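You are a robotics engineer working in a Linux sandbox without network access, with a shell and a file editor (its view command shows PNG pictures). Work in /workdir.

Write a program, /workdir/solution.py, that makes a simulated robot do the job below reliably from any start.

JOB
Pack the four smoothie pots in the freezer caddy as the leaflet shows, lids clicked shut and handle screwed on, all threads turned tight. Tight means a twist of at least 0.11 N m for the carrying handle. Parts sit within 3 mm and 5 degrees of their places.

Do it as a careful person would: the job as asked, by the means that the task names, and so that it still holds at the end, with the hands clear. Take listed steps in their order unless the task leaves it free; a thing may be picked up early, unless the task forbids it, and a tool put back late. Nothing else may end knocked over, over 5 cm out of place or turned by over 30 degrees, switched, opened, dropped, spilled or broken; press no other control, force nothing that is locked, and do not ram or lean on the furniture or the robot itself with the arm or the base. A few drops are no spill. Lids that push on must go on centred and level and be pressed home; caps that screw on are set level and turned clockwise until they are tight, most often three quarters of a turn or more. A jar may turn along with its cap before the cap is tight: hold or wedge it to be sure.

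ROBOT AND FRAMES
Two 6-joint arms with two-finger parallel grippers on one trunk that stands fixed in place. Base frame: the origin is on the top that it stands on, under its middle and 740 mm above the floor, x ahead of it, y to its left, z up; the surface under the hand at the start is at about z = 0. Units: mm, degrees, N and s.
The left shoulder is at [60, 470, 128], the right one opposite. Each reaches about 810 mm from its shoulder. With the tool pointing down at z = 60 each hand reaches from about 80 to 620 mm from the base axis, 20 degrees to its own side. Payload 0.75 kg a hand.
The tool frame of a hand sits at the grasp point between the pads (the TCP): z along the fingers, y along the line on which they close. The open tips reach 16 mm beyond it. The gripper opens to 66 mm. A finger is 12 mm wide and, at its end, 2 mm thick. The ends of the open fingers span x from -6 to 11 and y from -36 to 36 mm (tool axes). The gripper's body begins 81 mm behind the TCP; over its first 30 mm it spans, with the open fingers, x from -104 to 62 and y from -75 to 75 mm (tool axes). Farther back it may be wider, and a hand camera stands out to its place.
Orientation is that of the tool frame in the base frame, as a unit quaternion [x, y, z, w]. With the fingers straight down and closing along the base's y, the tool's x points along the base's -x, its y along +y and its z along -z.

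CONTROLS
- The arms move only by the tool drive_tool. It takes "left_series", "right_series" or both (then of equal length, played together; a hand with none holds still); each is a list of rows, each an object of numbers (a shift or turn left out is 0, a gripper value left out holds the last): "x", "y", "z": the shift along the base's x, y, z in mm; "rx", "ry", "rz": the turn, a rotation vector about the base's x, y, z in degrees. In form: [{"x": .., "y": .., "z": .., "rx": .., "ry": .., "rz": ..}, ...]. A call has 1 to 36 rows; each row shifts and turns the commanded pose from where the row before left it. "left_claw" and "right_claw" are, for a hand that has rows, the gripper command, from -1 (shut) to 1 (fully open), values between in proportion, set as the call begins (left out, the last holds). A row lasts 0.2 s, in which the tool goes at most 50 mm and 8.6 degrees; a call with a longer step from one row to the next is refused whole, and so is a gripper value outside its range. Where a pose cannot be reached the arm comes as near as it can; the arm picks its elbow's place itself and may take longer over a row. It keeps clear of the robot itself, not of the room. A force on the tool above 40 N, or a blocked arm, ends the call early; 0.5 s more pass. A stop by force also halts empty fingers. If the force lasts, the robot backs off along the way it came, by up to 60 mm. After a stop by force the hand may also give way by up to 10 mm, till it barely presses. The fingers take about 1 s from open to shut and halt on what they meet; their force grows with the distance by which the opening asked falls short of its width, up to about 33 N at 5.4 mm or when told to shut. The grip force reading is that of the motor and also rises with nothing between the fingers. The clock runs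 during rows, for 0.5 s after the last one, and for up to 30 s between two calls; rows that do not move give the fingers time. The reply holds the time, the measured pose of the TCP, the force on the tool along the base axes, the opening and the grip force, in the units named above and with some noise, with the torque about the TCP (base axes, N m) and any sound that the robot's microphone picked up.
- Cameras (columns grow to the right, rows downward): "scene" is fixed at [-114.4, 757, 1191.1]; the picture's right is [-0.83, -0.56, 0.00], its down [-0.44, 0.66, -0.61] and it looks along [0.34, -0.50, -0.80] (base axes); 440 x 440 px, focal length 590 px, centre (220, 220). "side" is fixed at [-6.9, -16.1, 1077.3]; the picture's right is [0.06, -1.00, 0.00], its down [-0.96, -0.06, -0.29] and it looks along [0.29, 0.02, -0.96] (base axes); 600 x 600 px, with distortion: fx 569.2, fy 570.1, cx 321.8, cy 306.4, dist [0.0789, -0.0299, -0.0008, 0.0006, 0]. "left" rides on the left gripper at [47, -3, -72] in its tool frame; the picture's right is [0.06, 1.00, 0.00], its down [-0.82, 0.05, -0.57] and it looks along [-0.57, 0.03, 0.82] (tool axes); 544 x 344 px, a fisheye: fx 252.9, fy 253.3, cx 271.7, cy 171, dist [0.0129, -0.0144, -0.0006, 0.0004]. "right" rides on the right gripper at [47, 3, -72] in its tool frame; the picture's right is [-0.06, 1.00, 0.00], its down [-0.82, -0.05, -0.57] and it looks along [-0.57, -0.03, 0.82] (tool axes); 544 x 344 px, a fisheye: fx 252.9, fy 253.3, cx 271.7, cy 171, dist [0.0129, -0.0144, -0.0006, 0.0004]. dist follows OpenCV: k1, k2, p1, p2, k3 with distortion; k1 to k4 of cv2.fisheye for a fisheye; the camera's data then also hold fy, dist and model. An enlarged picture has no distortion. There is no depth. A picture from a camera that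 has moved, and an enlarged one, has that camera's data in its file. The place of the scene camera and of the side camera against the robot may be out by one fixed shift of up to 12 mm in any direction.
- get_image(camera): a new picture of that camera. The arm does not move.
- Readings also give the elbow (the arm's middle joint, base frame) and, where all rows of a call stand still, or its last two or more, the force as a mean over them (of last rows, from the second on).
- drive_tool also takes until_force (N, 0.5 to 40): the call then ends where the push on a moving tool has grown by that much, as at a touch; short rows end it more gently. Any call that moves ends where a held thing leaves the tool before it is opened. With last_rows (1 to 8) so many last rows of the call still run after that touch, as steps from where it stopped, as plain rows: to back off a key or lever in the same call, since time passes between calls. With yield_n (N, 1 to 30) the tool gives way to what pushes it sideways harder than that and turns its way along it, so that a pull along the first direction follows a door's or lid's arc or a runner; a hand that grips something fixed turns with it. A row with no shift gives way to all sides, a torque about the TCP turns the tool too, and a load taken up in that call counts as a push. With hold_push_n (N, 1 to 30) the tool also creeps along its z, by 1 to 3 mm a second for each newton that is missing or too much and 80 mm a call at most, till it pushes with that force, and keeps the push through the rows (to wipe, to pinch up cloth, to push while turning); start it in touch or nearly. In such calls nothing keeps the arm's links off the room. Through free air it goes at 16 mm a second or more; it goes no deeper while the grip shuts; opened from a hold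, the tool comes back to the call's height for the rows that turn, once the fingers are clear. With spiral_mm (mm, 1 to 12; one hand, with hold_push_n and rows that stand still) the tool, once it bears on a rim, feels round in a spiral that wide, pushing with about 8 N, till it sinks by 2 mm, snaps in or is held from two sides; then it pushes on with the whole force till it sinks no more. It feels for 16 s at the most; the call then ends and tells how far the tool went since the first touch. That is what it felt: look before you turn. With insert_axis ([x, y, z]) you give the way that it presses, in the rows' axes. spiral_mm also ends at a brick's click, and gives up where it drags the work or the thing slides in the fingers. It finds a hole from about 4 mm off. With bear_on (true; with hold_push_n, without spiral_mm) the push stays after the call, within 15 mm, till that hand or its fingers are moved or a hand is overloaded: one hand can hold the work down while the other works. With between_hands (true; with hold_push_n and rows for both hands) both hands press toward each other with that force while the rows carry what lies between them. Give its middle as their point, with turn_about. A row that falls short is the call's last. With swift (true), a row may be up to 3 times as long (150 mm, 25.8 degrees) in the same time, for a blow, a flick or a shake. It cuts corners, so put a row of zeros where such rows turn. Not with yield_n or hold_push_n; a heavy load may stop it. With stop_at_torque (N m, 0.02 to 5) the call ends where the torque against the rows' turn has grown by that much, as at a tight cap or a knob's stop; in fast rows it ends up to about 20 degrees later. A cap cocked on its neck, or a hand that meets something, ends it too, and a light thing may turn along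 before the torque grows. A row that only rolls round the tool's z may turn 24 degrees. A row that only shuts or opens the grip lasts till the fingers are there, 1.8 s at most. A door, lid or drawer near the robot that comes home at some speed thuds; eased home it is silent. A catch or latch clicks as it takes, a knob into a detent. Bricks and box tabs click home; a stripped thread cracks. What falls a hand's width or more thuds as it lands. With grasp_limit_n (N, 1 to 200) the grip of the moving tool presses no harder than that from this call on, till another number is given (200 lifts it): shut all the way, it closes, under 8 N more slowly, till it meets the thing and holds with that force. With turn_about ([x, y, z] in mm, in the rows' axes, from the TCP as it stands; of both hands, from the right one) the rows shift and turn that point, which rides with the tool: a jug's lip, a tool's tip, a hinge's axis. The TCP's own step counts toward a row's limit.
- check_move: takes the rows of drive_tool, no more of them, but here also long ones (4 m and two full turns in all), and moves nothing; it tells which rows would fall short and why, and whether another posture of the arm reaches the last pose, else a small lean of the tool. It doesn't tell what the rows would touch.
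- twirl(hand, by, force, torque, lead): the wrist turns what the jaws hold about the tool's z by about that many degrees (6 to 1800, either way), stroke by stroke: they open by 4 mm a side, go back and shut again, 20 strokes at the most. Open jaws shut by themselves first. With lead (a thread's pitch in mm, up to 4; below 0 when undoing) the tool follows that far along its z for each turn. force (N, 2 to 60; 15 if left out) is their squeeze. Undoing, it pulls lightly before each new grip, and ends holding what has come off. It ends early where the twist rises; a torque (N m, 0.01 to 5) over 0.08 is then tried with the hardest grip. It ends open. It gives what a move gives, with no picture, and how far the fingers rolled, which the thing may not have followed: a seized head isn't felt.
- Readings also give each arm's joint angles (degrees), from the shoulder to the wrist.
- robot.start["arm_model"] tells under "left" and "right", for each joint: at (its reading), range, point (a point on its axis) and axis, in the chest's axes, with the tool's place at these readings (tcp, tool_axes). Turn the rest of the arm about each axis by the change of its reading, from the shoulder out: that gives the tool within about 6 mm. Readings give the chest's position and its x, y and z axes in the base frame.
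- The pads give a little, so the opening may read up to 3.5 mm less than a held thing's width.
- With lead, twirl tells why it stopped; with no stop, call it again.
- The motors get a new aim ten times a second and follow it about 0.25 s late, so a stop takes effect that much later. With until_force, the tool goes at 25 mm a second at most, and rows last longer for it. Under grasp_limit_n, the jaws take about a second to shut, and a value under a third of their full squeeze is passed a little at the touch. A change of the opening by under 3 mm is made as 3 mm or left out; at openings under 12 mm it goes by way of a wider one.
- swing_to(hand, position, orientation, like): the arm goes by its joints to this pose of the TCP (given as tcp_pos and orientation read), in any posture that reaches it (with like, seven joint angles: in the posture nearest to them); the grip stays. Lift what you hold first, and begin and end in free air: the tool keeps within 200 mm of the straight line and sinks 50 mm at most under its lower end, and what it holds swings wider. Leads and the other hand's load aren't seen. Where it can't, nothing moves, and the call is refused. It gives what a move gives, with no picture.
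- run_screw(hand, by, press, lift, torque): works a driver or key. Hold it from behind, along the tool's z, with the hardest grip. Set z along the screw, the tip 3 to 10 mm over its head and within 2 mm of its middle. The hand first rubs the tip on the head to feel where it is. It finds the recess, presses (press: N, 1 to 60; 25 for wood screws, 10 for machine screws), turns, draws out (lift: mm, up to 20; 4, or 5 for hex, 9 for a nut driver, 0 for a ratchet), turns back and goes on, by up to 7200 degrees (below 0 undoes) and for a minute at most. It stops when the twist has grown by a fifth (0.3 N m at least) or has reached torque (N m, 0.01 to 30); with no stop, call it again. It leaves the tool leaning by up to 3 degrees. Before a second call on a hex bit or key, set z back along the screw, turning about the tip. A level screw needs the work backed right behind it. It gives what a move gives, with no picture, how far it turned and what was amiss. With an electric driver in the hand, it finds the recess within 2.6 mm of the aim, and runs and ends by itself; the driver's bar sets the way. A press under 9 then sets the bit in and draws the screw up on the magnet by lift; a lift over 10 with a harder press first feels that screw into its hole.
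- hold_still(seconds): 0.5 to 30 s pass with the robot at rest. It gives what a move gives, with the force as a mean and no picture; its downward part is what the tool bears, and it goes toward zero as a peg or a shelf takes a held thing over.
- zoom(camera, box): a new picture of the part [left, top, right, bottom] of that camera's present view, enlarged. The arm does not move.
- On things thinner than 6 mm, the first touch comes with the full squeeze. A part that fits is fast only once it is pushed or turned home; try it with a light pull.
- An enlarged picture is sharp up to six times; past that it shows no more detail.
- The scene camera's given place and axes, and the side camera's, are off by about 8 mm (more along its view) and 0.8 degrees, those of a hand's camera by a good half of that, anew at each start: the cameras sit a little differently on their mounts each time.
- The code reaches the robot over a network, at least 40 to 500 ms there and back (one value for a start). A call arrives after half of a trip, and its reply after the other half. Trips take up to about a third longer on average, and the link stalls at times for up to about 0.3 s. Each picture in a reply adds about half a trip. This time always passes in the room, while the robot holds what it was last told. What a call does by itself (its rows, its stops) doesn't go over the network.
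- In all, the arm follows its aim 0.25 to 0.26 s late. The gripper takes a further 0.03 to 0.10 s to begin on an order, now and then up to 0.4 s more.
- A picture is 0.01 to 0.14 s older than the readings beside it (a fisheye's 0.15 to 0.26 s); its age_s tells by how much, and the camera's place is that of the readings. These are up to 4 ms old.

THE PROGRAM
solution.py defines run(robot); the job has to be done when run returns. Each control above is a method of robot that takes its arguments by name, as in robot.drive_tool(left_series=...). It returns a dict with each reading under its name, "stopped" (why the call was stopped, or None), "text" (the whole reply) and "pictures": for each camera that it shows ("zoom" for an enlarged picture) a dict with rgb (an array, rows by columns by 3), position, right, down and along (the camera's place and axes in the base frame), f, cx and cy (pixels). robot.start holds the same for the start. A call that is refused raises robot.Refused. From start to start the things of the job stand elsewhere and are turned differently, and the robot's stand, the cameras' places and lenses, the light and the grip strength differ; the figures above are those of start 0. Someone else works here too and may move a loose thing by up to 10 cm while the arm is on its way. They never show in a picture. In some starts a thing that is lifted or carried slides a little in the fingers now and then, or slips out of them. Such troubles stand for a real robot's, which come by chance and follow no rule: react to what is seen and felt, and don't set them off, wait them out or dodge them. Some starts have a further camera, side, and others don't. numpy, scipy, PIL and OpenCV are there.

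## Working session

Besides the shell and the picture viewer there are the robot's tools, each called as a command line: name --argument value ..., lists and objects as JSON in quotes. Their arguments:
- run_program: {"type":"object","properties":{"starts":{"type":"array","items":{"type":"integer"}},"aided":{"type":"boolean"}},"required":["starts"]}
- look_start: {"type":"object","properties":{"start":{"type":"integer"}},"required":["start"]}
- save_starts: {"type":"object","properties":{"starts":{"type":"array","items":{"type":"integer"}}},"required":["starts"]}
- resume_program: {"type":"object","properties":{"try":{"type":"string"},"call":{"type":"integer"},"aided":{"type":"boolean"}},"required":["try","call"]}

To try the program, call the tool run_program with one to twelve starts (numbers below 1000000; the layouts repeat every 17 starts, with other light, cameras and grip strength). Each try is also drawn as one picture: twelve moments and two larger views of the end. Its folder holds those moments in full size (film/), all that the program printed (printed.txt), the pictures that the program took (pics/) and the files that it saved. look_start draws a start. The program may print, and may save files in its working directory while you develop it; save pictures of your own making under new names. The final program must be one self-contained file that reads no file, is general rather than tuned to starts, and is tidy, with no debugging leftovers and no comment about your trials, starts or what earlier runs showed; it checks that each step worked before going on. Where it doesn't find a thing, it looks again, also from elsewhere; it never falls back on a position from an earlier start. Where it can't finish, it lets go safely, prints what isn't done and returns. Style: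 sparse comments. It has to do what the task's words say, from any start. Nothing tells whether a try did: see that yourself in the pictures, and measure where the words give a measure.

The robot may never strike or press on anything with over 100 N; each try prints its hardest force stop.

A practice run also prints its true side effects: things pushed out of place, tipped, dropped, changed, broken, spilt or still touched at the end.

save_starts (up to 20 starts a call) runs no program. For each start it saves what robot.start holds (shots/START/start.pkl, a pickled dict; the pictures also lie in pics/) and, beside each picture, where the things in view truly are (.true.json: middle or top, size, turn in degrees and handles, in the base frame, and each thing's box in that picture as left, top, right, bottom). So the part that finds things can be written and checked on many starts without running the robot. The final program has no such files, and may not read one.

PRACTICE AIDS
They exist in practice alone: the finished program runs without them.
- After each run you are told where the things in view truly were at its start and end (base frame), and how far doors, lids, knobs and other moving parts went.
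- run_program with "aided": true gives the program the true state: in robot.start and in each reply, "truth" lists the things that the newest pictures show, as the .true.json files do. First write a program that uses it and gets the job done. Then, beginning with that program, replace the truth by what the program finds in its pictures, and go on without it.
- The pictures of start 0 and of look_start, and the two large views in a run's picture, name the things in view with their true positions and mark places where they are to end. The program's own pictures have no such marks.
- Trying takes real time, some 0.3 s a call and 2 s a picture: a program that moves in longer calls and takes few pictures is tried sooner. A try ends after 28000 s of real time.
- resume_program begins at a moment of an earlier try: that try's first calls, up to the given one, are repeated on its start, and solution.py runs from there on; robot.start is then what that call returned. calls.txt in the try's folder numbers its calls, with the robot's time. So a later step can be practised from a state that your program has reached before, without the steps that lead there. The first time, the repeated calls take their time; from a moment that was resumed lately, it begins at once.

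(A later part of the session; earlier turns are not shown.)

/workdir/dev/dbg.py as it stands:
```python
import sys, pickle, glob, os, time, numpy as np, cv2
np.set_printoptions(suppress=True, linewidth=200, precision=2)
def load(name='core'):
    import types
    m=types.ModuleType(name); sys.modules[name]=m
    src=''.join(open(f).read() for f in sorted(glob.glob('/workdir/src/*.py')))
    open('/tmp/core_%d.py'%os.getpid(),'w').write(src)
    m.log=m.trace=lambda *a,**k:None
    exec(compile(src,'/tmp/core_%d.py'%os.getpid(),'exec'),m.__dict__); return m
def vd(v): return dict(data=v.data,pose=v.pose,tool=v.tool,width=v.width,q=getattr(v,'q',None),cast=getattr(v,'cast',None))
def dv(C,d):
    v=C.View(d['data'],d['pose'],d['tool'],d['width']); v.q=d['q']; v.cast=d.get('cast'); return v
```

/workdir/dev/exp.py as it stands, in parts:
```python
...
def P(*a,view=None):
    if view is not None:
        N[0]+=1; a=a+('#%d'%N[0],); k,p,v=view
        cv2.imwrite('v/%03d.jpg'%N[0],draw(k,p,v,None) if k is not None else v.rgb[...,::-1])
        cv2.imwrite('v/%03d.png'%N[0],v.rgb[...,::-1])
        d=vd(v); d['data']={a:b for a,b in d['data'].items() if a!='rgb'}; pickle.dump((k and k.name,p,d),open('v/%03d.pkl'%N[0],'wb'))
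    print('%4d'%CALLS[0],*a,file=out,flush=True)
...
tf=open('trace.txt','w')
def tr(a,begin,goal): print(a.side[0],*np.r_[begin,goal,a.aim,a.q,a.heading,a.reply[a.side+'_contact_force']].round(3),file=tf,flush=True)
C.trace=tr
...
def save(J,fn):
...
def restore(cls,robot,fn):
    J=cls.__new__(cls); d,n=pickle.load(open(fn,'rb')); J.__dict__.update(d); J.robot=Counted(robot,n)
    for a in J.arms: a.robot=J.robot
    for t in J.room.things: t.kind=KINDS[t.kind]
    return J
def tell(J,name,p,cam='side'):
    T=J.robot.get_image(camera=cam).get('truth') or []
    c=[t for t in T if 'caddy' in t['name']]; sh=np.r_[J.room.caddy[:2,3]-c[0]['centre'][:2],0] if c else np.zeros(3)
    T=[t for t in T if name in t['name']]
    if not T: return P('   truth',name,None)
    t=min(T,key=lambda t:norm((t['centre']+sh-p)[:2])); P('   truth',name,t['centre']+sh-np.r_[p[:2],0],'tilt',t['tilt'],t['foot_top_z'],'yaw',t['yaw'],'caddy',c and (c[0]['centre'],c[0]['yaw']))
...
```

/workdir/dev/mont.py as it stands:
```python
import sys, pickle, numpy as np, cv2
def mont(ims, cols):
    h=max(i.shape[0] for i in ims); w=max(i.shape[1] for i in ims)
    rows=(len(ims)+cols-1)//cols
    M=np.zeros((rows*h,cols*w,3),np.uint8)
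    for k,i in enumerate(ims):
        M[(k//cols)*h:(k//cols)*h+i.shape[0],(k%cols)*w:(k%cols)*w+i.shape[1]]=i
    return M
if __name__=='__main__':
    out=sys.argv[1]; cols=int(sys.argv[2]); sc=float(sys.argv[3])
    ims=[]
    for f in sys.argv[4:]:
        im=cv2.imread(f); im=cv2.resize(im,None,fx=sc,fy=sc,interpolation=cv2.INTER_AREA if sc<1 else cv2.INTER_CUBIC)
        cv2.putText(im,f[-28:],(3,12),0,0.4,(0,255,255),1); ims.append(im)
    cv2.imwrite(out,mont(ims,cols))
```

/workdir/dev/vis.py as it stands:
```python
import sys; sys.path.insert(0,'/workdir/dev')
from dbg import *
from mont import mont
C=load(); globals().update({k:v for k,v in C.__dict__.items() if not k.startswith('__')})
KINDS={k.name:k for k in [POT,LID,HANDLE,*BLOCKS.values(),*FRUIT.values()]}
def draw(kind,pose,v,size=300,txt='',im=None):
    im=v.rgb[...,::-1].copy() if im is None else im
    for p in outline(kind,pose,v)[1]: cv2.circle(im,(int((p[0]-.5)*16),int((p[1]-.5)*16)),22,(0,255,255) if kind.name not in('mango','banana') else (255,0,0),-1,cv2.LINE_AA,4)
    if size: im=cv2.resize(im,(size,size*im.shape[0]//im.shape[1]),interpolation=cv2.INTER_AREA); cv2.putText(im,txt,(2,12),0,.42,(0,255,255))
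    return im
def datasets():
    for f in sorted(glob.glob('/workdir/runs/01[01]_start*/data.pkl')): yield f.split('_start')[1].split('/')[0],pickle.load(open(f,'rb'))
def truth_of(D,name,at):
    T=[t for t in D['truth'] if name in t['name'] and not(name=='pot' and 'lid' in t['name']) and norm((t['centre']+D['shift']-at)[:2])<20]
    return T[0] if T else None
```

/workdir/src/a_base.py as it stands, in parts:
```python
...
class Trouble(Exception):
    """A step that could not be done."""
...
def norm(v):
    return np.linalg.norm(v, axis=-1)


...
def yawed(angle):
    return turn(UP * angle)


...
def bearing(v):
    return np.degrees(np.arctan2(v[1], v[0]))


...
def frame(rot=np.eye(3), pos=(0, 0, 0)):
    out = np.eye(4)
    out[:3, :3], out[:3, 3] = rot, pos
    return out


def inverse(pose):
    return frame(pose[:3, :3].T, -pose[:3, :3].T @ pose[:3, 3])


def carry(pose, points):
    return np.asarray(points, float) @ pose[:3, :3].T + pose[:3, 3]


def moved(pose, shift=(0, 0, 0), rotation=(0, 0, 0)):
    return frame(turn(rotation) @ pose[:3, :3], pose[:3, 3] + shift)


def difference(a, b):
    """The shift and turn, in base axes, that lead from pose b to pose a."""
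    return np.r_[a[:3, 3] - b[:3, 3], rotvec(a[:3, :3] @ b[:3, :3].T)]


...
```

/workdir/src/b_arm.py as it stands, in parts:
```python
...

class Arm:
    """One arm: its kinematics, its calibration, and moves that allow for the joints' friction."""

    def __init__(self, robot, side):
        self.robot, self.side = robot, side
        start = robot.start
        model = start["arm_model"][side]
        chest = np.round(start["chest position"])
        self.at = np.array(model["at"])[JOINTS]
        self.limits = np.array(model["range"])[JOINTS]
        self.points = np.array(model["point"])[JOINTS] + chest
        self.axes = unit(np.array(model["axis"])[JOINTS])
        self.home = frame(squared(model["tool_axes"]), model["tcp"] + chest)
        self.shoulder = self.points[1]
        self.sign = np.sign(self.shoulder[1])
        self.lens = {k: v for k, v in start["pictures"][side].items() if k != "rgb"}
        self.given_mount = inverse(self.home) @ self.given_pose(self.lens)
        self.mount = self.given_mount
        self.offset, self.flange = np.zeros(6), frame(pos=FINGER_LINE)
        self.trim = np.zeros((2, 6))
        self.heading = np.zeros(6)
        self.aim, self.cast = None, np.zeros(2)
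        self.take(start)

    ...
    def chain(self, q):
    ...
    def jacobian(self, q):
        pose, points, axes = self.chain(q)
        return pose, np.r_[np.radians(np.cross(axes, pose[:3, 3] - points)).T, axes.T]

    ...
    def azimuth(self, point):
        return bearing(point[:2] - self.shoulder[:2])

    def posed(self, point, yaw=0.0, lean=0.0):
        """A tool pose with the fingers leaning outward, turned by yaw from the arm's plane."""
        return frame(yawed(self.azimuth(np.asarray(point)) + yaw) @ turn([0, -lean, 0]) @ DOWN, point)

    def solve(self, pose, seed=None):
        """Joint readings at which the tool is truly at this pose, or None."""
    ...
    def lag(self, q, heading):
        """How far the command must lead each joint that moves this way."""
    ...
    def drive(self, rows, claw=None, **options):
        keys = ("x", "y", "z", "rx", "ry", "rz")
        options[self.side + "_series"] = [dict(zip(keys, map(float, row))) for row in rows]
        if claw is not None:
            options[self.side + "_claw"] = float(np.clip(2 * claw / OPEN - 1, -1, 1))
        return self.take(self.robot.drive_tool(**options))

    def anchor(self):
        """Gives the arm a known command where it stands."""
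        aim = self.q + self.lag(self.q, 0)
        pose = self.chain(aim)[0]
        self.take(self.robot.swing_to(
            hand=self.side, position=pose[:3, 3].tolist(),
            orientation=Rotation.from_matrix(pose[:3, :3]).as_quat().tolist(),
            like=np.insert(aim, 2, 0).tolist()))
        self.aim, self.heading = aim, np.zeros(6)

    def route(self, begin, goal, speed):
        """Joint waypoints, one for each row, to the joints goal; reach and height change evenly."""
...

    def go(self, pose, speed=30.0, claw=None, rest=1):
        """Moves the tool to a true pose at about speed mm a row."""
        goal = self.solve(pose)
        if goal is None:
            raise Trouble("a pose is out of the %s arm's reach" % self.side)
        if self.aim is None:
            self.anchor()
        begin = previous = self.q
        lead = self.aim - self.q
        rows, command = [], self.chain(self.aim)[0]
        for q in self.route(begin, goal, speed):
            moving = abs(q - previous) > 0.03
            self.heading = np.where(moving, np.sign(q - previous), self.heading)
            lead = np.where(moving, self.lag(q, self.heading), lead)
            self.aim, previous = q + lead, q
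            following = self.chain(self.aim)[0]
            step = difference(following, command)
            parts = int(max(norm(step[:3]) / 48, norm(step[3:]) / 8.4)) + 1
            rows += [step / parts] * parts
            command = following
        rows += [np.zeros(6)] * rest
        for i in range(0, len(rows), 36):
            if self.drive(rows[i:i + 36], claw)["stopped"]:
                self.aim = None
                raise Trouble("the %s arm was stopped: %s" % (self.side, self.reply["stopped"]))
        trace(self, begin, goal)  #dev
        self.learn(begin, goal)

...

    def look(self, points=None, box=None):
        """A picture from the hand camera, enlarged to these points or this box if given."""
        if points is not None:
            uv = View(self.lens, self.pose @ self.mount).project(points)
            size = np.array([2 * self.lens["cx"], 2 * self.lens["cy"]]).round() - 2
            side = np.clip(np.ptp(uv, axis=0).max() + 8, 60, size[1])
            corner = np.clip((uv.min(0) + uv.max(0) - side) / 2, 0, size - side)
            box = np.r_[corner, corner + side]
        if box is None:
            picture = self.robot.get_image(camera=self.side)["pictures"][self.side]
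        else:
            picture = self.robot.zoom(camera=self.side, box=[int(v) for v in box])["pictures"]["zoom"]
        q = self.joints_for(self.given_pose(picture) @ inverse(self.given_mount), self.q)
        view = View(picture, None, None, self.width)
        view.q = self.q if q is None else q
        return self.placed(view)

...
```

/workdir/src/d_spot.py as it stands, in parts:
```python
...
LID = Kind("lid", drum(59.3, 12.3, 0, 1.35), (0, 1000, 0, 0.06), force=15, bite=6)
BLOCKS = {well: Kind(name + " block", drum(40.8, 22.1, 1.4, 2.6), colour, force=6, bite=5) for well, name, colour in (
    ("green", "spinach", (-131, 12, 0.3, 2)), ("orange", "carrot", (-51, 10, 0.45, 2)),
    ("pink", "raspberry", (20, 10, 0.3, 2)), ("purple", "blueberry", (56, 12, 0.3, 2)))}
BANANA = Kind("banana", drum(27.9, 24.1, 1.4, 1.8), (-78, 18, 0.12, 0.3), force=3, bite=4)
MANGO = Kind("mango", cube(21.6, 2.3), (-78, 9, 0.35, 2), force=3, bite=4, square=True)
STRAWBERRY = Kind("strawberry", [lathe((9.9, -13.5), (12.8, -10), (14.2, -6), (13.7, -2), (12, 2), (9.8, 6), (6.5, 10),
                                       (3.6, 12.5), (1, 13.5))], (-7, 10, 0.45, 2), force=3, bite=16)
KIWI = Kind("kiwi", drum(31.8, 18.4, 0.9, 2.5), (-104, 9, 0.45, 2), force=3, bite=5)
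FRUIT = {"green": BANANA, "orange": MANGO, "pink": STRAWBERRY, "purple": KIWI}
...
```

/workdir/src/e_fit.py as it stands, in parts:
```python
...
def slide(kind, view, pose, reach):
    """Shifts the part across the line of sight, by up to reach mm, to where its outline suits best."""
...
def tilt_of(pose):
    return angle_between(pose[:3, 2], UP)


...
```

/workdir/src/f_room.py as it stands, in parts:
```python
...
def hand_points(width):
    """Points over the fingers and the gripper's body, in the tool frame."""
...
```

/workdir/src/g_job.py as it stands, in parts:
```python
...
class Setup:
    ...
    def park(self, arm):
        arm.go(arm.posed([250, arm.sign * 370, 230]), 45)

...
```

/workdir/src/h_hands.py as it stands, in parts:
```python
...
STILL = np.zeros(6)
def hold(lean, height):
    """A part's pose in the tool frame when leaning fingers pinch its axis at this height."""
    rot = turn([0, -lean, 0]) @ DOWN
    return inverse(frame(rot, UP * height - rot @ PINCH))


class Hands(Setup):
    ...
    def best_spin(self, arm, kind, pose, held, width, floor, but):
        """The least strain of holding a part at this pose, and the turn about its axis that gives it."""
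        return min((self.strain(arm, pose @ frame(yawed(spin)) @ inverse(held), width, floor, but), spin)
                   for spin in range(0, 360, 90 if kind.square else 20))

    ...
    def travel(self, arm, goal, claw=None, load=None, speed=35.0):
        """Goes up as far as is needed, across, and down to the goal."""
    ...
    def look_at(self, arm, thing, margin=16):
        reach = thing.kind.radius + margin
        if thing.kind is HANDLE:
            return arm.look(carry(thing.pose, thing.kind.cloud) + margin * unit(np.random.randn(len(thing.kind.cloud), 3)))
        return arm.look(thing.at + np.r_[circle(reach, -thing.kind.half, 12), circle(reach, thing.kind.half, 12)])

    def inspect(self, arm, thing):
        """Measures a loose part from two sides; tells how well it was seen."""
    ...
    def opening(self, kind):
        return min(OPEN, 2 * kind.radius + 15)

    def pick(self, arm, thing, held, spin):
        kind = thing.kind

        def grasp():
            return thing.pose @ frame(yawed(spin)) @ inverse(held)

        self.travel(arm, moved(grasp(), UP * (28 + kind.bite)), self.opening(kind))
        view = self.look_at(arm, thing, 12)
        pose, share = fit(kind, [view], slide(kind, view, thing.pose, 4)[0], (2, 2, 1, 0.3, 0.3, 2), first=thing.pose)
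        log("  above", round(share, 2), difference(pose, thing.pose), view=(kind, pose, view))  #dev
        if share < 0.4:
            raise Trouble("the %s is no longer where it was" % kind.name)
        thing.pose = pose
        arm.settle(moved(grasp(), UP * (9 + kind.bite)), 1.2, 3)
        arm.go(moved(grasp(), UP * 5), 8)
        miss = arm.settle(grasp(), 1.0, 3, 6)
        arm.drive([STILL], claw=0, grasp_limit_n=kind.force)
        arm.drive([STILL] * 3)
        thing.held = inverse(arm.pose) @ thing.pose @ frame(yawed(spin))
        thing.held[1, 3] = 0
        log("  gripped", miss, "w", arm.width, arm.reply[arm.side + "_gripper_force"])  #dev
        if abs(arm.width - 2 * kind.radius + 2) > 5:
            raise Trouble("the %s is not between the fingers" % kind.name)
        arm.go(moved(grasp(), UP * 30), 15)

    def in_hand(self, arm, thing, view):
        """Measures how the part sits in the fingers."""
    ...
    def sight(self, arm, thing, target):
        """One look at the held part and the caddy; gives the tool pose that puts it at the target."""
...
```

```bash
cd /workdir && cat > dev/tr2.py <<'E'
import sys; sys.path.insert(0,'/workdir/dev')
from vis import *
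S=pickle.load(open('/workdir/shots/1/start.pkl','rb'))
class R: start=S
for side in ('left','right'):
    a=Arm(R,side)
    A=np.array([list(map(float,l.split()[1:])) for f in sys.argv[1:] for l in open(f) if l[0]==side[0]])
    if not len(A): continue
    b,g,aim,q,h=[A[:,6*i:6*i+6] for i in range(5)]
    mv=np.sign(q-b)
    E=np.array([aim[i]-q[i]-a.lag(q[i],h[i]) for i in range(len(A))])
    print(side,len(A))
    for j in range(6):
        for s in (1,-1):
            for nm,m in (('big',(g-b)[:,j]*s>1),('small',((g-b)[:,j]*s>.03)&((g-b)[:,j]*s<=1)&((q-b)[:,j]*s>.05))):
                if m.sum()>3: print('  j',j,s,nm,m.sum(),'mean %.2f sd %.2f'%(E[m,j].mean(),E[m,j].std()),end=' |')
        print()
    ok=((q-b)*h>.05)[:,[0,1,2,4]].all(1)
    X=[]
    for i in np.where(ok)[0]:
        e=E[i]-[E[ok&(h[:,j]==h[i,j]),j].mean() for j in range(6)]
        p,J=a.jacobian(q[i]); d=J@e; Rz=yawed(a.azimuth(p[:3,3])); X.append(np.r_[i,d[:3]@Rz,d[3:]@Rz,e])
    X=np.array(X); print(ok.sum(),'cart sd',X[:,1:7].std(0),'joint sd',X[:,7:].std(0)); print(np.corrcoef(X[:,7:].T))
    c=np.diff(X[:,0])==1; print('auto',[round(np.corrcoef(X[:-1][c,k],X[1:][c,k])[0,1],2) for k in range(1,13)])
E
python3 dev/tr2.py runs/012_start1/trace.txt runs/014_start1/trace.txt; head -20 runs/014_start1/calls.txt | cut -c1-200; sed -n 495,503p runs/014_start1/calls.txt | cut -c1-250
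```

```text
left 142
  j 0 1 big 19 mean 0.09 sd 0.16 |  j 0 1 small 22 mean 0.10 sd 0.07 |  j 0 -1 big 20 mean 0.23 sd 0.23 |  j 0 -1 small 23 mean 0.26 sd 0.11 |
  j 1 1 big 29 mean -0.25 sd 0.21 |  j 1 1 small 38 mean -0.39 sd 0.21 |  j 1 -1 big 25 mean -0.03 sd 0.20 |  j 1 -1 small 22 mean -0.27 sd 0.30 |
  j 2 1 big 31 mean 0.35 sd 0.41 |  j 2 1 small 42 mean 0.46 sd 0.30 |  j 2 -1 big 37 mean 0.34 sd 0.45 |  j 2 -1 small 13 mean 0.58 sd 0.18 |
  j 3 1 big 16 mean -0.02 sd 0.28 |  j 3 1 small 33 mean -0.23 sd 0.23 |  j 3 -1 big 14 mean -0.11 sd 0.32 |  j 3 -1 small 39 mean -0.17 sd 0.26 |
  j 4 1 big 36 mean -0.14 sd 0.37 |  j 4 1 small 16 mean -0.31 sd 0.27 |  j 4 -1 big 37 mean -0.10 sd 0.29 |  j 4 -1 small 42 mean -0.13 sd 0.27 |
  j 5 1 big 18 mean 0.17 sd 0.31 |  j 5 1 small 42 mean 0.29 sd 0.34 |  j 5 -1 big 20 mean 0.08 sd 0.32 |  j 5 -1 small 30 mean 0.21 sd 0.21 |
71 cart sd [0.86 0.98 1.25 0.18 0.21 0.18] joint sd [0.15 0.23 0.36 0.23 0.29 0.28]
[[ 1.   -0.   -0.06 -0.37  0.13  0.64]
 [-0.    1.   -0.81  0.09  0.59 -0.07]
 [-0.06 -0.81  1.   -0.08 -0.82  0.04]
 [-0.37  0.09 -0.08  1.    0.05 -0.54]
 [ 0.13  0.59 -0.82  0.05  1.    0.02]
 [ 0.64 -0.07  0.04 -0.54  0.02  1.  ]]
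auto [np.float64(-0.01), np.float64(0.28), np.float64(0.38), np.float64(0.07), np.float64(0.08), np.float64(0.06), np.float64(0.4), np.float64(0.23), np.float64(0.19), np.float64(0.07), np.float64(0.19), np.float64(0.04)]
right 229
  j 0 1 big 27 mean -0.05 sd 0.12 |  j 0 1 small 33 mean -0.08 sd 0.10 |  j 0 -1 big 30 mean 0.16 sd 0.22 |  j 0 -1 small 36 mean 0.12 sd 0.10 |
  j 1 1 big 49 mean 0.07 sd 0.18 |  j 1 1 small 65 mean 0.04 sd 0.19 |  j 1 -1 big 31 mean 0.22 sd 0.20 |  j 1 -1 small 45 mean 0.11 sd 0.21 |
  j 2 1 big 50 mean -0.05 sd 0.30 |  j 2 1 small 72 mean -0.16 sd 0.30 |  j 2 -1 big 56 mean -0.20 sd 0.32 |  j 2 -1 small 31 mean -0.20 sd 0.35 |
  j 3 1 big 16 mean 0.03 sd 0.18 |  j 3 1 small 58 mean -0.10 sd 0.18 |  j 3 -1 big 24 mean 0.06 sd 0.15 |  j 3 -1 small 53 mean 0.10 sd 0.15 |
  j 4 1 big 60 mean 0.08 sd 0.25 |  j 4 1 small 27 mean -0.01 sd 0.22 |  j 4 -1 big 59 mean 0.08 sd 0.24 |  j 4 -1 small 58 mean 0.24 sd 0.31 |
  j 5 1 big 30 mean 0.18 sd 0.24 |  j 5 1 small 56 mean 0.16 sd 0.14 |  j 5 -1 big 23 mean 0.23 sd 0.25 |  j 5 -1 small 58 mean 0.31 sd 0.18 |
116 cart sd [0.81 0.81 1.4  0.13 0.19 0.14] joint sd [0.14 0.2  0.32 0.15 0.28 0.2 ]
[[ 1.    0.05  0.02 -0.28  0.03  0.65]
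 [ 0.05  1.   -0.55 -0.03  0.32  0.18]
 [ 0.02 -0.55  1.   -0.01 -0.82 -0.04]
 [-0.28 -0.03 -0.01  1.   -0.03 -0.44]
 [ 0.03  0.32 -0.82 -0.03  1.   -0.02]
 [ 0.65  0.18 -0.04 -0.44 -0.02  1.  ]]
auto [np.float64(0.32), np.float64(0.31), np.float64(0.5), np.float64(-0.0), np.float64(0.04), np.float64(0.42), np.float64(0.09), np.float64(0.22), np.float64(0.43), np.float64(0.03), np.float64(0.38), np.float64(-0.07)]
1 0.9 s swing_to
2 4.8 s drive_tool
3 5.8 s swing_to
4 8.0 s drive_tool
5 10.6 s drive_tool
6 10.8 s get_image
7 13.5 s drive_tool
8 13.7 s zoom
9 16.7 s drive_tool
10 16.9 s zoom
11 21.6 s drive_tool
12 21.7 s zoom
13 24.8 s drive_tool
14 24.9 s zoom
15 27.5 s drive_tool
16 27.7 s zoom
17 31.7 s drive_tool
18 31.9 s zoom
19 35.7 s drive_tool
20 38.2 s drive_tool
495 706.4 s zoom
496 707.9 s drive_tool
497 709.0 s drive_tool
498 709.2 s zoom
499 710.5 s drive_tool
500 711.6 s drive_tool
501 712.6 s drive_tool
502 714.0 s drive_tool
503 715.1 s drive_tool
```

```bash
cd /workdir && python3 - <<'E'
import re
s=open('src/b_arm.py').read()
old=s[s.index('    def go(self'):s.index('    def look(self')]
new='''    def command(self, aims, claw=None, **options):
        """Sends the arm through these joint commands, a row or more for each."""
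        rows, last = [], self.chain(self.aim)[0]
        for aim in aims:
            pose = self.chain(aim)[0]
            step = difference(pose, last)
            parts = int(max(norm(step[:3]) / 48, norm(step[3:]) / 8.4)) + 1
            rows += [step / parts] * parts
            last = pose
        self.aim = aims[-1]
        for i in range(0, len(rows), 36):
            if self.drive(rows[i:i + 36], claw, **options)["stopped"]:
                self.aim = None
                raise Trouble("the %s arm was stopped: %s" % (self.side, self.reply["stopped"]))

    def go(self, pose, speed=30.0, claw=None, rest=2):
        """Moves the tool to a true pose at about speed mm a row."""
        goal = self.solve(pose)
        if goal is None:
            raise Trouble("a pose is out of the %s arm's reach" % self.side)
        self.go_joints(goal, speed, claw, rest)

    def go_joints(self, goal, speed, claw=None, rest=2):
        """After the rest the command eases to where friction holds every joint still."""
        if self.aim is None:
            self.anchor()
        begin = previous = self.q
        aims, heading = [], np.zeros(6)
        for q in self.route(begin, goal, speed):
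            heading = np.where(abs(q - previous) > 0.02, np.sign(q - previous), heading)
            aims.append(q + self.lag(q, heading))
            previous = q
        self.command(aims + aims[-1:] * rest + [goal + self.lag(goal, 0)] * (rest > 0), claw)
        trace(self, begin, goal, aims[-1], heading)  #dev
        if rest:
            miss = np.clip(goal - self.q, -0.6, 0.6) * (heading != 0) * (abs(goal - self.q) < 2)
            self.trim = np.clip(self.trim + miss * (0.1 + 0.12 * np.array([heading > 0, heading < 0])), -0.9, 0.9)

    def settle(self, pose, across=0.7, along=1.5, tries=12):
        """Corrects the pose till it is this close, moving as few joints as will do."""
        limits = np.array([across, across, along, 0.7, 0.7, 1.5])
        for left in range(tries, -1, -1):
            miss = difference(pose, self.pose)
            if norm(miss[:2]) < across and (abs(miss) < limits).all() or not left:
                return miss
            jac = self.jacobian(self.q)[1] / limits[:, None]
            for moving in FEWEST_FIRST:
                step = np.linalg.lstsq(jac * moving, miss / limits, rcond=1e-6)[0]
                rest = miss / limits - jac @ step
                if norm(rest[:2]) < 0.6 and abs(rest).max() < 0.9:
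                    break
            if abs(step).max() > 4:
                self.go(pose, 8)
            else:
                self.go_joints(self.q + step, 8)

'''
s=s.replace(old,new)
s=s.replace("        self.heading = np.zeros(6)\n","").replace("self.aim, self.heading = aim, np.zeros(6)","self.aim = aim")
s=s.replace("class Arm:",'''FEWEST_FIRST = sorted(np.ndindex(*[2] * 6), key=lambda moving: np.dot(moving, [1, 2, 2.2, 1.2, 1.1, 0.5]))


class Arm:''')
open('src/b_arm.py','w').write(s)
s=open('dev/exp.py').read()
s=s.replace("def tr(a,begin,goal): print(a.side[0],*np.r_[begin,goal,a.aim,a.q,a.heading,","def tr(a,begin,goal,aim,heading): print(a.side[0],*np.r_[begin,goal,aim,a.q,heading,")
open('dev/exp.py','w').write(s)
s=open('src/h_hands.py').read()
s=s.replace("arm.settle(moved(grasp(), UP * (9 + kind.bite)), 1.2, 3)","arm.settle(moved(grasp(), UP * (9 + kind.bite)), 1.5, 3)")
s=s.replace("arm.settle(grasp(), 1.0, 3, 6)","arm.settle(grasp(), 0.8, 1.0)")
open('src/h_hands.py','w').write(s)
E
cat > solution.py <<'E'
import sys
sys.path.insert(0,'/workdir/dev')
from exp import *
def run(robot):
    J=restore(Hands,robot,'/workdir/dev/state1.pkl'); a=J.right
    J.park(J.left)
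    B=BLOCKS['pink']
    last=None
    for k,drop,conds in ((B,46,[(6,5,3,0),(6,5,12,0),(3,3,3,0),(14,3,3,0),(6,4,3,24),(6,4,12,24)]),(STRAWBERRY,24,[(3,16,3,0),(3,16,8,0),(3,16,3,24)]),(BANANA,17,[(3,4,3,0),(3,4,3,24)])):
        th=[t for t in J.room.things if t.kind is k][0]; J.inspect(a,th); home=th.at.copy()
        for force,bite,wider,lean in conds:
            k.force,k.bite=force,bite; res=[]
            for rep in range(4):
                held=hold(lean,k.half-bite); th.pose=frame(pos=th.at)
                c,spin=J.best_spin(a,k,th.pose,held,J.opening(k),8,[th]); C.log=lambda *a,**k:None
                try: J.pick(a,th,held,spin)
                except Trouble as e: P('trouble',e); J.inspect(a,th); continue
                w=a.width; h0=th.held.copy()
                goal=frame(yawed(spin),home+UP*drop); a.go(goal@inverse(th.held),12)
                J.in_hand(a,th,J.look_at(a,th,10)); n=CALLS[0]; m=a.settle(goal@inverse(th.held),.7,1.); n=CALLS[0]-n
                J.in_hand(a,th,J.look_at(a,th,10)); p0=a.pose@th.held; t0=a.pose
                a.drive([STILL],claw=2*k.radius+wider); a.drive([STILL]*2); mv=difference(a.pose,t0)
                th.pose=frame(pos=(*p0[:2,3],home[2])); a.drive([STILL],claw=OPEN); v=J.look_at(a,th,14)
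                p,s=fit(k,[v],slide(k,v,th.pose,7)[0],(6,6,.05,.1,.1,10),first=th.pose); C.log=P
                d=(p[:3,3]-p0[:3,3])@yawed(bearing(a.pose[:3,1])-90); res.append(d[:2])
                P(k.name,force,bite,wider,lean,'w',w,'slip',difference(th.held,h0)[[0,2,4]],'tries',n,m[:3],'tilt %.1f'%tilt_of(p0),'moved',mv[:3],'share %.2f'%s,'D',d[:2],view=(k,p,v))
                th.pose=p; th.held=None
            P('==',np.mean(res,0),np.std(res,0))
E
```

```text
(no output)
```

resume_program --try "012_start1" --call 247

```text
start 1: the program ran to its end; ended at 1370 s after 750 calls; force stops 0; side effects: none; picture: runs/015_start1/film.png
truly, at the start (base frame, mm): freezer caddy middle [358.0, -32.0, 24.0], turned -88.0 degrees; freezer pot middle [460.0, 249.0, 39.0], turned 92.0 degrees; frozen spinach block middle [342.0, -249.0, 19.0], turned -4.0 degrees; banana chunk middle [237.0, -264.0, 20.0], turned -149.0 degrees; freezer pot middle [417.0, 172.0, 39.0], turned -93.0 degrees; frozen carrot block middle [408.0, -186.0, 19.0], turned -58.0 degrees; mango cube middle [245.0, -214.0, 19.0], turned -138.0 degrees; freezer pot middle [263.0, 214.0, 39.0], turned 47.0 degrees; frozen raspberry block middle [267.0, -329.0, 19.0], turned 127.0 degrees; hulled strawberry middle [350.0, -365.0, 22.0], turned -90.0 degrees; freezer pot middle [350.0, 130.0, 39.0], turned -90.0 degrees; frozen blueberry block middle [428.0, -291.0, 19.0], turned -76.0 degrees; kiwi chunk middle [304.0, -393.0, 17.0], turned -105.0 degrees; pot lid middle [350.0, 310.0, 14.0], turned -90.0 degrees; pot lid middle [207.0, 376.0, 10.0], turned 52.0 degrees; pot lid middle [140.0, 188.0, 6.0], turned -111.0 degrees
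truly, at the end (base frame, mm): freezer caddy middle [358.0, -32.0, 24.0], turned -88.0 degrees; freezer pot middle [400.0, 14.0, 45.0], turned 131.0 degrees; frozen spinach block middle [342.0, -249.0, 19.0], turned -4.0 degrees; banana chunk middle [237.0, -264.0, 20.0], turned -144.0 degrees; freezer pot middle [403.0, -73.0, 45.0], turned -39.0 degrees; frozen carrot block middle [408.0, -186.0, 19.0], turned -58.0 degrees; mango cube middle [245.0, -214.0, 19.0], turned -138.0 degrees; freezer pot middle [312.0, 11.0, 45.0], turned 36.0 degrees; frozen raspberry block middle [268.0, -330.0, 19.0], turned 134.0 degrees; freezer pot middle [316.0, -77.0, 45.0], turned -118.0 degrees; frozen blueberry block middle [428.0, -291.0, 19.0], turned -76.0 degrees; kiwi chunk middle [304.0, -393.0, 17.0], turned -105.0 degrees; pot lid middle [350.0, 310.0, 14.0], turned -90.0 degrees; pot lid middle [207.0, 376.0, 10.0], turned 52.0 degrees; pot lid middle [140.0, 188.0, 6.0], turned -111.0 degrees; pot lid middle [260.0, 130.0, 14.0], turned -90.0 degrees
```

```bash
cd /workdir; cut -c1-200 runs/015_start1/out.txt; python3 dev/tr2.py runs/015_start1/trace.txt
```

```text
 250   inspect raspberry block 0.94 [ 261.88 -328.47   20.31] tilt 0.4 #1
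 252   inspect raspberry block 0.8 [ 261.42 -328.46   20.99] tilt 1.2 #2
 273 raspberry block 6 5 3 0 w 36.9 slip [-0.58  0.67  0.05] tries 2 [0.05 0.06 0.74] tilt 0.5 moved [0.07 0.07 0.08] share 0.83 D [-0.67 -0.09] #3
 290 raspberry block 6 5 3 0 w 36.9 slip [-0.84  0.51  0.08] tries 2 [-0.12 -0.54  0.98] tilt 0.5 moved [0.02 0.01 0.05] share 0.76 D [-0.87 -0.08] #4
 308 raspberry block 6 5 3 0 w 36.9 slip [-0.78  0.46  0.11] tries 3 [ 0.2  -0.18 -0.2 ] tilt 0.4 moved [0.15 0.08 0.14] share 0.78 D [-0.83 -0.11] #5
 325 raspberry block 6 5 3 0 w 36.9 slip [-0.89  0.61  0.18] tries 0 [-0.51 -0.12  0.8 ] tilt 0.1 moved [0.17 0.15 0.21] share 0.76 D [-0.69  0.04] #6
 325 == [-0.77 -0.06] [0.09 0.06]
 342 raspberry block 6 5 12 0 w 36.9 slip [-0.84  0.73  0.2 ] tries 2 [-0.31  0.18  0.31] tilt 0.4 moved [0.25 0.15 0.02] share 0.79 D [-0.76 -0.25] #7
 358 raspberry block 6 5 12 0 w 37.2 slip [-0.93  0.57  0.27] tries 0 [-0.28 -0.34  0.07] tilt 0.1 moved [ 0.57 -0.27  0.19] share 0.77 D [-0.64  0.03] #8
 373 raspberry block 6 5 12 0 w 36.9 slip [-0.85  0.65  0.23] tries 0 [-0.5  -0.38 -0.67] tilt 0.5 moved [0.07 0.07 0.08] share 0.69 D [-1.12 -0.04] #9
 390 raspberry block 6 5 12 0 w 37.2 slip [-0.91  0.54  0.19] tries 1 [ 0.46 -0.45  0.15] tilt 0.6 moved [ 0.16 -0.05  0.08] share 0.74 D [-1.25 -0.06] #10
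 390 == [-0.94 -0.08] [0.25 0.1 ]
 406 raspberry block 3 3 3 0 w 36.9 slip [-1.05  0.48  0.25] tries 1 [-0.31  0.27  0.25] tilt 0.5 moved [0.19 0.15 0.  ] share 0.79 D [-0.63 -0.17] #11
 422 raspberry block 3 3 3 0 w 36.9 slip [-0.62  0.6   0.3 ] tries 1 [-0.37 -0.06  0.21] tilt 0.8 moved [0.07 0.07 0.08] share 0.76 D [-1.08 -0.26] #12
 438 raspberry block 3 3 3 0 w 36.9 slip [-0.98  0.49  0.29] tries 1 [-0.62 -0.26  0.86] tilt 0.6 moved [0.02 0.01 0.05] share 0.81 D [-0.7  -0.13] #13
 454 raspberry block 3 3 3 0 w 37.2 slip [-1.13  0.19  0.13] tries 0 [ 0.56  0.12 -0.17] tilt 0.2 moved [ 0.22 -0.02  0.15] share 0.83 D [-0.57 -0.63] #14
 454 == [-0.75 -0.3 ] [0.2 0.2]
 470 raspberry block 14 3 3 0 w 35.7 slip [-0.95  0.6   0.29] tries 1 [-0.44 -0.1  -0.11] tilt 0.4 moved [0.07 0.01 0.07] share 0.84 D [-1.11  0.  ] #15
 486 raspberry block 14 3 3 0 w 35.3 slip [-0.65  0.6   0.38] tries 1 [ 0.05 -0.48  0.3 ] tilt 0.5 moved [0.15 0.08 0.14] share 0.79 D [-1.02 -0.27] #16
 496    text drive_tool ['stopped in row 5 (right hand): the held thing left the tool; the commanded pose is now the measured one']
 496 trouble the right arm was stopped: stopped in row 5 (right hand): the held thing left the tool; the commanded pose is now the measured one
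 517 raspberry block 14 3 3 0 w 35.7 slip [-0.67  0.63  0.34] tries 1 [ 0.24 -0.54 -0.42] tilt 0.4 moved [0.13 0.07 0.09] share 0.78 D [-1.15  0.01] #17
 517 == [-1.09 -0.09] [0.05 0.13]
 535 raspberry block 6 4 3 24 w 36.5 slip [-1.27  0.96 -0.96] tries 2 [0.3  0.07 0.26] tilt 0.9 moved [0.02 0.47 0.25] share 0.69 D [-1.78 -0.25] #18
 552 raspberry block 6 4 3 24 w 36.9 slip [-1.31  0.82 -0.99] tries 2 [ 0.19 -0.45 -0.01] tilt 0.6 moved [0.07 0.28 0.18] share 0.75 D [-1.81 -0.27] #19
 570 raspberry block 6 4 3 24 w 36.5 slip [-1.15  0.99 -0.91] tries 1 [ 0.03 -0.66  0.84] tilt 0.5 moved [ 0.41 -0.02  0.23] share 0.74 D [-1.08  0.18] #20
 587 raspberry block 6 4 3 24 w 36.9 slip [-1.    0.87 -0.8 ] tries 1 [-0.61  0.1   0.39] tilt 0.7 moved [-0.02  0.26  0.06] share 0.74 D [-1.91  0.28] #21
 587 == [-1.65 -0.02] [0.33 0.25]
 603 raspberry block 6 4 12 24 w 36.9 slip [-0.99  0.71 -0.82] tries 1 [-0.23  0.36 -0.32] tilt 0.8 moved [ 0.32 -0.06  0.24] share 0.66 D [-1.96  0.08] #22
 620 raspberry block 6 4 12 24 w 36.9 slip [-1.06  1.01 -0.96] tries 1 [-0.48 -0.39  0.57] tilt 0.8 moved [ 0.52 -0.18  0.27] share 0.74 D [-1.82 -0.14] #23
 628    text drive_tool ['stopped in row 5 (right hand): the held thing left the tool; the commanded pose is now the measured one']
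 628 trouble the right arm was stopped: stopped in row 5 (right hand): the held thing left the tool; the commanded pose is now the measured one
 651 raspberry block 6 4 12 24 w 36.9 slip [-0.98  0.79 -0.67] tries 2 [-0.03  0.02 -0.66] tilt 0.5 moved [0.01 0.01 0.05] share 0.64 D [-1.74  0.98] #24
 651 == [-1.84  0.31] [0.09 0.49]
 654   inspect strawberry 0.81 [ 344.6  -362.82   20.22] tilt 7.0 #25
 656   inspect strawberry 0.77 [ 344.62 -362.57   21.27] tilt 1.9 #26
 674 strawberry 3 16 3 0 w 25.8 slip [-0.18 -0.43 -0.17] tries 3 [ 0.45 -0.49  0.42] tilt 0.3 moved [ 0.6  -0.26  0.3 ] share 0.76 D [ 0.22 -0.3 ] #27
 690 strawberry 3 16 3 0 w 25.8 slip [-1.13 -0.23  0.11] tries 1 [-0.39  0.58 -0.46] tilt 0.4 moved [ 0.5  -0.48  0.29] share 0.75 D [-0.19  0.37] #28
 707 strawberry 3 16 3 0 w 25.8 slip [-0.62 -0.47  0.19] tries 2 [ 0.47 -0.32 -0.07] tilt 0.3 moved [ 0.36 -0.07 -0.07] share 0.72 D [-0.27  0.29] #29
 722 strawberry 3 16 3 0 w 25.8 slip [-0.13 -0.2   0.25] tries 0 [ 0.2  -0.22  0.77] tilt 0.2 moved [-0.44 -0.3   0.49] share 0.74 D [0.52 2.74] #30
 722 == [0.07 0.77] [0.32 1.16]
 738 strawberry 3 16 8 0 w 25.8 slip [-0.57 -0.35  0.15] tries 1 [-0.31  0.01 -0.92] tilt 0.5 moved [ 0.38 -0.45  0.12] share 0.71 D [0.08 0.23] #31
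 754 strawberry 3 16 8 0 w 25.8 slip [ 0.27 -0.43  0.2 ] tries 0 [-0.41 -0.26 -0.78] tilt 0.2 moved [ 0.1  -0.07  0.12] share 0.71 D [-0.17  0.95] #32
 770 strawberry 3 16 8 0 w 25.8 slip [-0.42 -0.22  0.19] tries 1 [-0.56  0.01  0.87] tilt 0.2 moved [0.11 0.49 0.28] share 0.73 D [0.1  0.15] #33
 786 strawberry 3 16 8 0 w 25.5 slip [-0.32 -0.2   0.31] tries 0 [ 0.36 -0.19 -0.7 ] tilt 0.3 moved [ 0.5  -0.25  0.29] share 0.73 D [ 0.34 -0.33] #34
 786 == [0.09 0.25] [0.18 0.46]
 805 strawberry 3 16 3 24 w 26.2 slip [ 0.63  0.05 -0.36] tries 1 [-0.16 -0.16 -0.11] tilt 0.4 moved [ 0.91  0.16 -0.42] share 0.59 D [1.12 0.6 ] #35
 824 strawberry 3 16 3 24 w 27.4 slip [ 0.42  0.1  -0.36] tries 4 [-0.19 -0.25 -0.55] tilt 0.2 moved [-0.06 -0.6   0.42] share 0.73 D [0.55 0.36] #36
 841 strawberry 3 16 3 24 w 27.4 slip [ 0.15 -0.03 -0.41] tries 0 [ 0.14 -0.5   0.13] tilt 0.5 moved [ 0.25 -0.03 -0.73] share 0.69 D [-2.86  5.95] #37
 851    text drive_tool ['stopped in row 5 (right hand): the held thing left the tool; the commanded pose is now the measured one']
 851 trouble the right arm was stopped: stopped in row 5 (right hand): the held thing left the tool; the commanded pose is now the measured one
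 857 == [-0.4  2.3] [1.76 2.58]
 878 banana 3 4 3 0 w 26.6 slip [-1.16  1.   -0.65] tries 1 [0.17 0.15 0.71] tilt 0.3 moved [-0.39 -0.13 -0.18] share 0.82 D [-0.85 -0.12] #38
 895 banana 3 4 3 0 w 25.8 slip [-0.47  1.38 -0.7 ] tries 2 [ 0.5  -0.18  0.23] tilt 0.6 moved [-0.13  0.23  0.12] share 0.88 D [-0.84 -0.34] #39
 915 banana 3 4 3 0 w 26.2 slip [-1.09  0.98 -0.71] tries 5 [-0.5   0.1  -0.34] tilt 0.6 moved [-0.16  0.14  0.  ] share 0.87 D [-0.78 -0.26] #40
 930 banana 3 4 3 0 w 26.6 slip [-1.12  0.98 -0.7 ] tries 0 [0.3  0.42 0.75] tilt 0.6 moved [-0.14  0.21  0.07] share 0.85 D [-0.78  0.19] #41
 930 == [-0.81 -0.13] [0.03 0.2 ]
 947 banana 3 4 3 24 w 25.8 slip [-1.14  0.41 -0.62] tries 1 [ 0.01 -0.47  0.84] tilt 0.6 moved [-0.28 -0.24 -0.24] share 0.70 D [-0.44 -0.07] #42
 963 banana 3 4 3 24 w 26.6 slip [-0.93  0.5  -0.62] tries 1 [-0.04  0.53 -0.85] tilt 1.0 moved [0.13 0.84 0.15] share 0.77 D [-0.99  0.09] #43
 979 banana 3 4 3 24 w 25.8 slip [-0.8   0.42 -0.6 ] tries 0 [-0.15 -0.46  0.15] tilt 0.6 moved [0.87 0.25 0.48] share 0.70 D [-0.22 -0.53] #44
 997 banana 3 4 3 24 w 26.2 slip [-0.66  0.46 -0.52] tries 3 [ 0.39  0.13 -0.27] tilt 0.8 moved [0.34 0.03 0.34] share 0.73 D [-0.23 -0.32] #45
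 997 == [-0.47 -0.21] [0.31 0.24]
left 1





Traceback (most recent call last):
  File "/workdir/dev/tr2.py", line 23, in <module>
    X=np.array(X); print(ok.sum(),'cart sd',X[:,1:7].std(0),'joint sd',X[:,7:].std(0)); print(np.corrcoef(X[:,7:].T))
                                            ~^^^^^^^
IndexError: too many indices for array: array is 1-dimensional, but 2 were indexed
```

```bash
cd /workdir && sed -i 's/colour, force=6, bite=5)/colour, force=6, bite=8)/; s/(-78, 18, 0.12, 0.3), force=3, bite=4/(-78, 18, 0.12, 0.3), force=3, bite=6/; s/force=3, bite=4, square=True/force=3, bite=5, square=True/; s/force=3, bite=16/force=3, bite=19/; s/(-104, 9, 0.45, 2), force=3, bite=5/(-104, 9, 0.45, 2), force=3, bite=6.5/' src/d_spot.py && grep -n "bite=" src/d_spot.py | cut -c1-160
cat > solution.py <<'E'
import sys
sys.path.insert(0,'/workdir/dev')
from exp import *
RIM=76.
def plan(J,a,th,target,leans,height):
    k=th.kind; best=(np.inf,)
    for lean in leans:
        held=hold(lean,height); c1,s1=J.best_spin(a,k,th.pose,held,J.opening(k),carry(th.pose,k.cloud)[:,2].min(),[th])
        if c1==np.inf: continue
        c2,s2=J.best_spin(a,k,J.room.caddy@target,held,2*k.radius+6,0,[th,'caddy']+[t for t in J.room.things if t.well and norm((t.at-carry(J.room.caddy,target[:3,3]))[:2])<20])
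        best=min(best,(c1+c2+abs(lean)/15,lean,s1,s2))
    P('plan',k.name,best); return best[1:]
def F(a): return a.reply[a.side+'_contact_force']
def run(robot):
    J=restore(Hands,robot,'/workdir/dev/state1.pkl'); a=J.left
    for t in J.room.things:
        if t.well: t.pose=J.room.caddy@frame(pos=(*WELLS[t.well],45))
    k=LID
    for n,well in enumerate(WELLS):
      try:
        th=[t for t in J.room.things if t.kind is k and not t.well][0]
        J.inspect(a,th); target=frame(pos=(WELLS[well][0]+1.5*(n==3),WELLS[well][1],RIM+k.half))
        h=k.half-k.bite
        lean,s1,s2=plan(J,a,th,target,range(0,46,8),h); J.pick(a,th,hold(lean,h),s1)
        target=target@frame(yawed(s2)); J.travel(a,moved(J.room.caddy@target@inverse(th.held),UP*18),load=th); P('q',a.q)
        g=J.sight(a,th,target); a.go(moved(g,UP*6),6); g=J.sight(a,th,target); P('settle',a.settle(moved(g,UP*3),.5,1))
        def where(): return (inverse(J.room.caddy)@a.pose@th.held)[:3,3]-[*WELLS[well],0]
        for z in (-2,-5,-8)+((-12,-16,-20,-25,-30) if n==0 else ()):
            a.go(moved(g,UP*z),3); P('z',z,where(),F(a),a.width)
        J.in_hand(a,th,J.look_at(a,th)); P('at',where())
        if n==2:
            a.drive([STILL]*10,hold_push_n=25,insert_axis=[0,0,-1]); P('pushed',where(),F(a),a.reply['stopped']); a.aim=None
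        a.drive([STILL],claw=OPEN); a.drive([STILL]*2); th.well=well; th.pose=a.pose@th.held; th.held=None
        a.go(moved(a.pose,UP*12),6); a.go(moved(a.pose,UP*25),15)
        v=J.look_at(a,th); p,s=fit(k,[v],slide(k,v,th.pose,5)[0]); P('rest',s,(inverse(J.room.caddy)@p)[:3,3],tilt_of(p),view=(k,p,v))
        top=a.pose
        if n in(1,3):
            tool=frame(top[:3,:3],carry(J.room.caddy,[*WELLS[well],0])-top[:3,:3]@[0,0,TIP])
            a.go(moved(tool,UP*100),10,claw=20); a.settle(moved(tool,UP*92),1,2)
            for z in (84,78,72,66,60,54):
                a.go(moved(tool,UP*z),3); P('tip',z,carry(a.pose,[0,0,TIP])-carry(J.room.caddy,[*WELLS[well],0]),F(a))
            a.go(moved(tool,UP*95),8); a.go(top,15,claw=OPEN)
            v=J.look_at(a,th); p,s=fit(k,[v],slide(k,v,th.pose,5)[0]); P('rest',s,(inverse(J.room.caddy)@p)[:3,3],tilt_of(p),view=(k,p,v))
      except Trouble as e:
        P('trouble',e,F(a)); a.drive([STILL]*4,claw=OPEN); th.well=well; th.held=None; th.pose=J.room.caddy@target; a.aim=None; a.go(moved(a.pose,UP*40),10)
      J.travel(a,a.posed([250,370,230])); tell(J,'pot lid',th.at)
    save(J,'state2.pkl')
E
```

```text
8:    def __init__(self, name, pieces, colour=None, force=8.0, bite=4.0, square=False):
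30:POT = Kind("pot", [lathe((26.5, -30.2), (26.5, 31))], force=14, bite=20)
31:LID = Kind("lid", drum(59.3, 12.3, 0, 1.35), (0, 1000, 0, 0.06), force=15, bite=6)
32:BLOCKS = {well: Kind(name + " block", drum(40.8, 22.1, 1.4, 2.6), colour, force=6, bite=8) for well, name, colour in (
35:BANANA = Kind("banana", drum(27.9, 24.1, 1.4, 1.8), (-78, 18, 0.12, 0.3), force=3, bite=6)
36:MANGO = Kind("mango", cube(21.6, 2.3), (-78, 9, 0.35, 2), force=3, bite=5, square=True)
38:                                       (3.6, 12.5), (1, 13.5))], (-7, 10, 0.45, 2), force=3, bite=19)
39:KIWI = Kind("kiwi", drum(31.8, 18.4, 0.9, 2.5), (-104, 9, 0.45, 2), force=3, bite=6.5)
42:                         lathe((6.6, -28), (9.6, -34), (9.6, -50))], (118, 18, 0.4, 2), force=30, bite=10)
```

resume_program --try "012_start1" --call 247 --aided true

```text
start 1: the program crashed; ended at 375 s after 4 calls; force stops 0; side effects: none; picture: runs/016_start1/film.png
truly, at the start (base frame, mm): freezer caddy middle [358.0, -32.0, 24.0], turned -88.0 degrees; freezer pot middle [460.0, 249.0, 39.0], turned 92.0 degrees; frozen spinach block middle [342.0, -249.0, 19.0], turned -4.0 degrees; banana chunk middle [237.0, -264.0, 20.0], turned -149.0 degrees; freezer pot middle [417.0, 172.0, 39.0], turned -93.0 degrees; frozen carrot block middle [408.0, -186.0, 19.0], turned -58.0 degrees; mango cube middle [245.0, -214.0, 19.0], turned -138.0 degrees; freezer pot middle [263.0, 214.0, 39.0], turned 47.0 degrees; frozen raspberry block middle [267.0, -329.0, 19.0], turned 127.0 degrees; hulled strawberry middle [350.0, -365.0, 22.0], turned -90.0 degrees; freezer pot middle [350.0, 130.0, 39.0], turned -90.0 degrees; frozen blueberry block middle [428.0, -291.0, 19.0], turned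 -76.0 degrees; kiwi chunk middle [304.0, -393.0, 17.0], turned -105.0 degrees; pot lid middle [350.0, 310.0, 14.0], turned -90.0 degrees; pot lid middle [207.0, 376.0, 10.0], turned 52.0 degrees; pot lid middle [140.0, 188.0, 6.0], turned -111.0 degrees
truly, at the end (base frame, mm): freezer caddy middle [358.0, -32.0, 24.0], turned -88.0 degrees; freezer pot middle [400.0, 14.0, 45.0], turned 131.0 degrees; frozen spinach block middle [342.0, -249.0, 19.0], turned -4.0 degrees; banana chunk middle [237.0, -264.0, 20.0], turned -149.0 degrees; freezer pot middle [403.0, -73.0, 45.0], turned -39.0 degrees; frozen carrot block middle [408.0, -186.0, 19.0], turned -58.0 degrees; mango cube middle [245.0, -214.0, 19.0], turned -138.0 degrees; freezer pot middle [312.0, 11.0, 45.0], turned 36.0 degrees; frozen raspberry block middle [267.0, -329.0, 19.0], turned 127.0 degrees; hulled strawberry middle [350.0, -365.0, 22.0], turned -90.0 degrees; freezer pot middle [316.0, -77.0, 45.0], turned -118.0 degrees; frozen blueberry block middle [428.0, -291.0, 19.0], turned -76.0 degrees; kiwi chunk middle [304.0, -393.0, 17.0], turned -105.0 degrees; pot lid middle [350.0, 310.0, 14.0], turned -90.0 degrees; pot lid middle [207.0, 376.0, 10.0], turned 52.0 degrees; pot lid middle [140.0, 188.0, 6.0], turned -111.0 degrees
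Traceback (most recent call last):
  File "solution.py", line 24, in run
    lean,s1,s2=plan(J,a,th,target,range(0,46,8),h); J.pick(a,th,hold(lean,h),s1)
    ^^^^^^^^^^
ValueError: not enough values to unpack (expected 3, got 0)
```

```bash
cd /workdir && cut -c1-220 runs/016_start1/out.txt
```

```text
 249   inspect lid 0.99 [197.15 377.09  11.4 ] tilt 8.6 #1
 251   inspect lid 0.83 [197.25 377.08  11.47] tilt 11.5 #2
 251 plan lid (inf,)
```

```bash
cd /workdir && python3 - <<'E'
import sys; sys.path.insert(0,'dev')
import os; os.chdir('/tmp')
from exp import *
class R: start=None; Refused=None
J=restore(Hands,R,'/workdir/dev/state1.pkl'); a=J.left
for t in J.room.things: print(t.kind.name,t.at,t.well)
th=[t for t in J.room.things if t.kind is LID][0]
_,th.pose,_=pickle.load(open('/workdir/runs/016_start1/v/002.pkl','rb'))
print(th.pose)
for lean in (0,16):
  for spin in range(0,360,20):
    p=th.pose@frame(yawed(spin))@inverse(hold(lean,.15)); pts=carry(p,hand_points(66))
    print(lean,spin,a.solve(p),round(J.room.gap(pts,[th]),1),pts[:,2].min().round(1),carry(th.pose,LID.cloud)[:,2].min().round(1))
E
```

```text
Traceback (most recent call last):
  File "<stdin>", line 3, in <module>
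ModuleNotFoundError: No module named 'exp'
```

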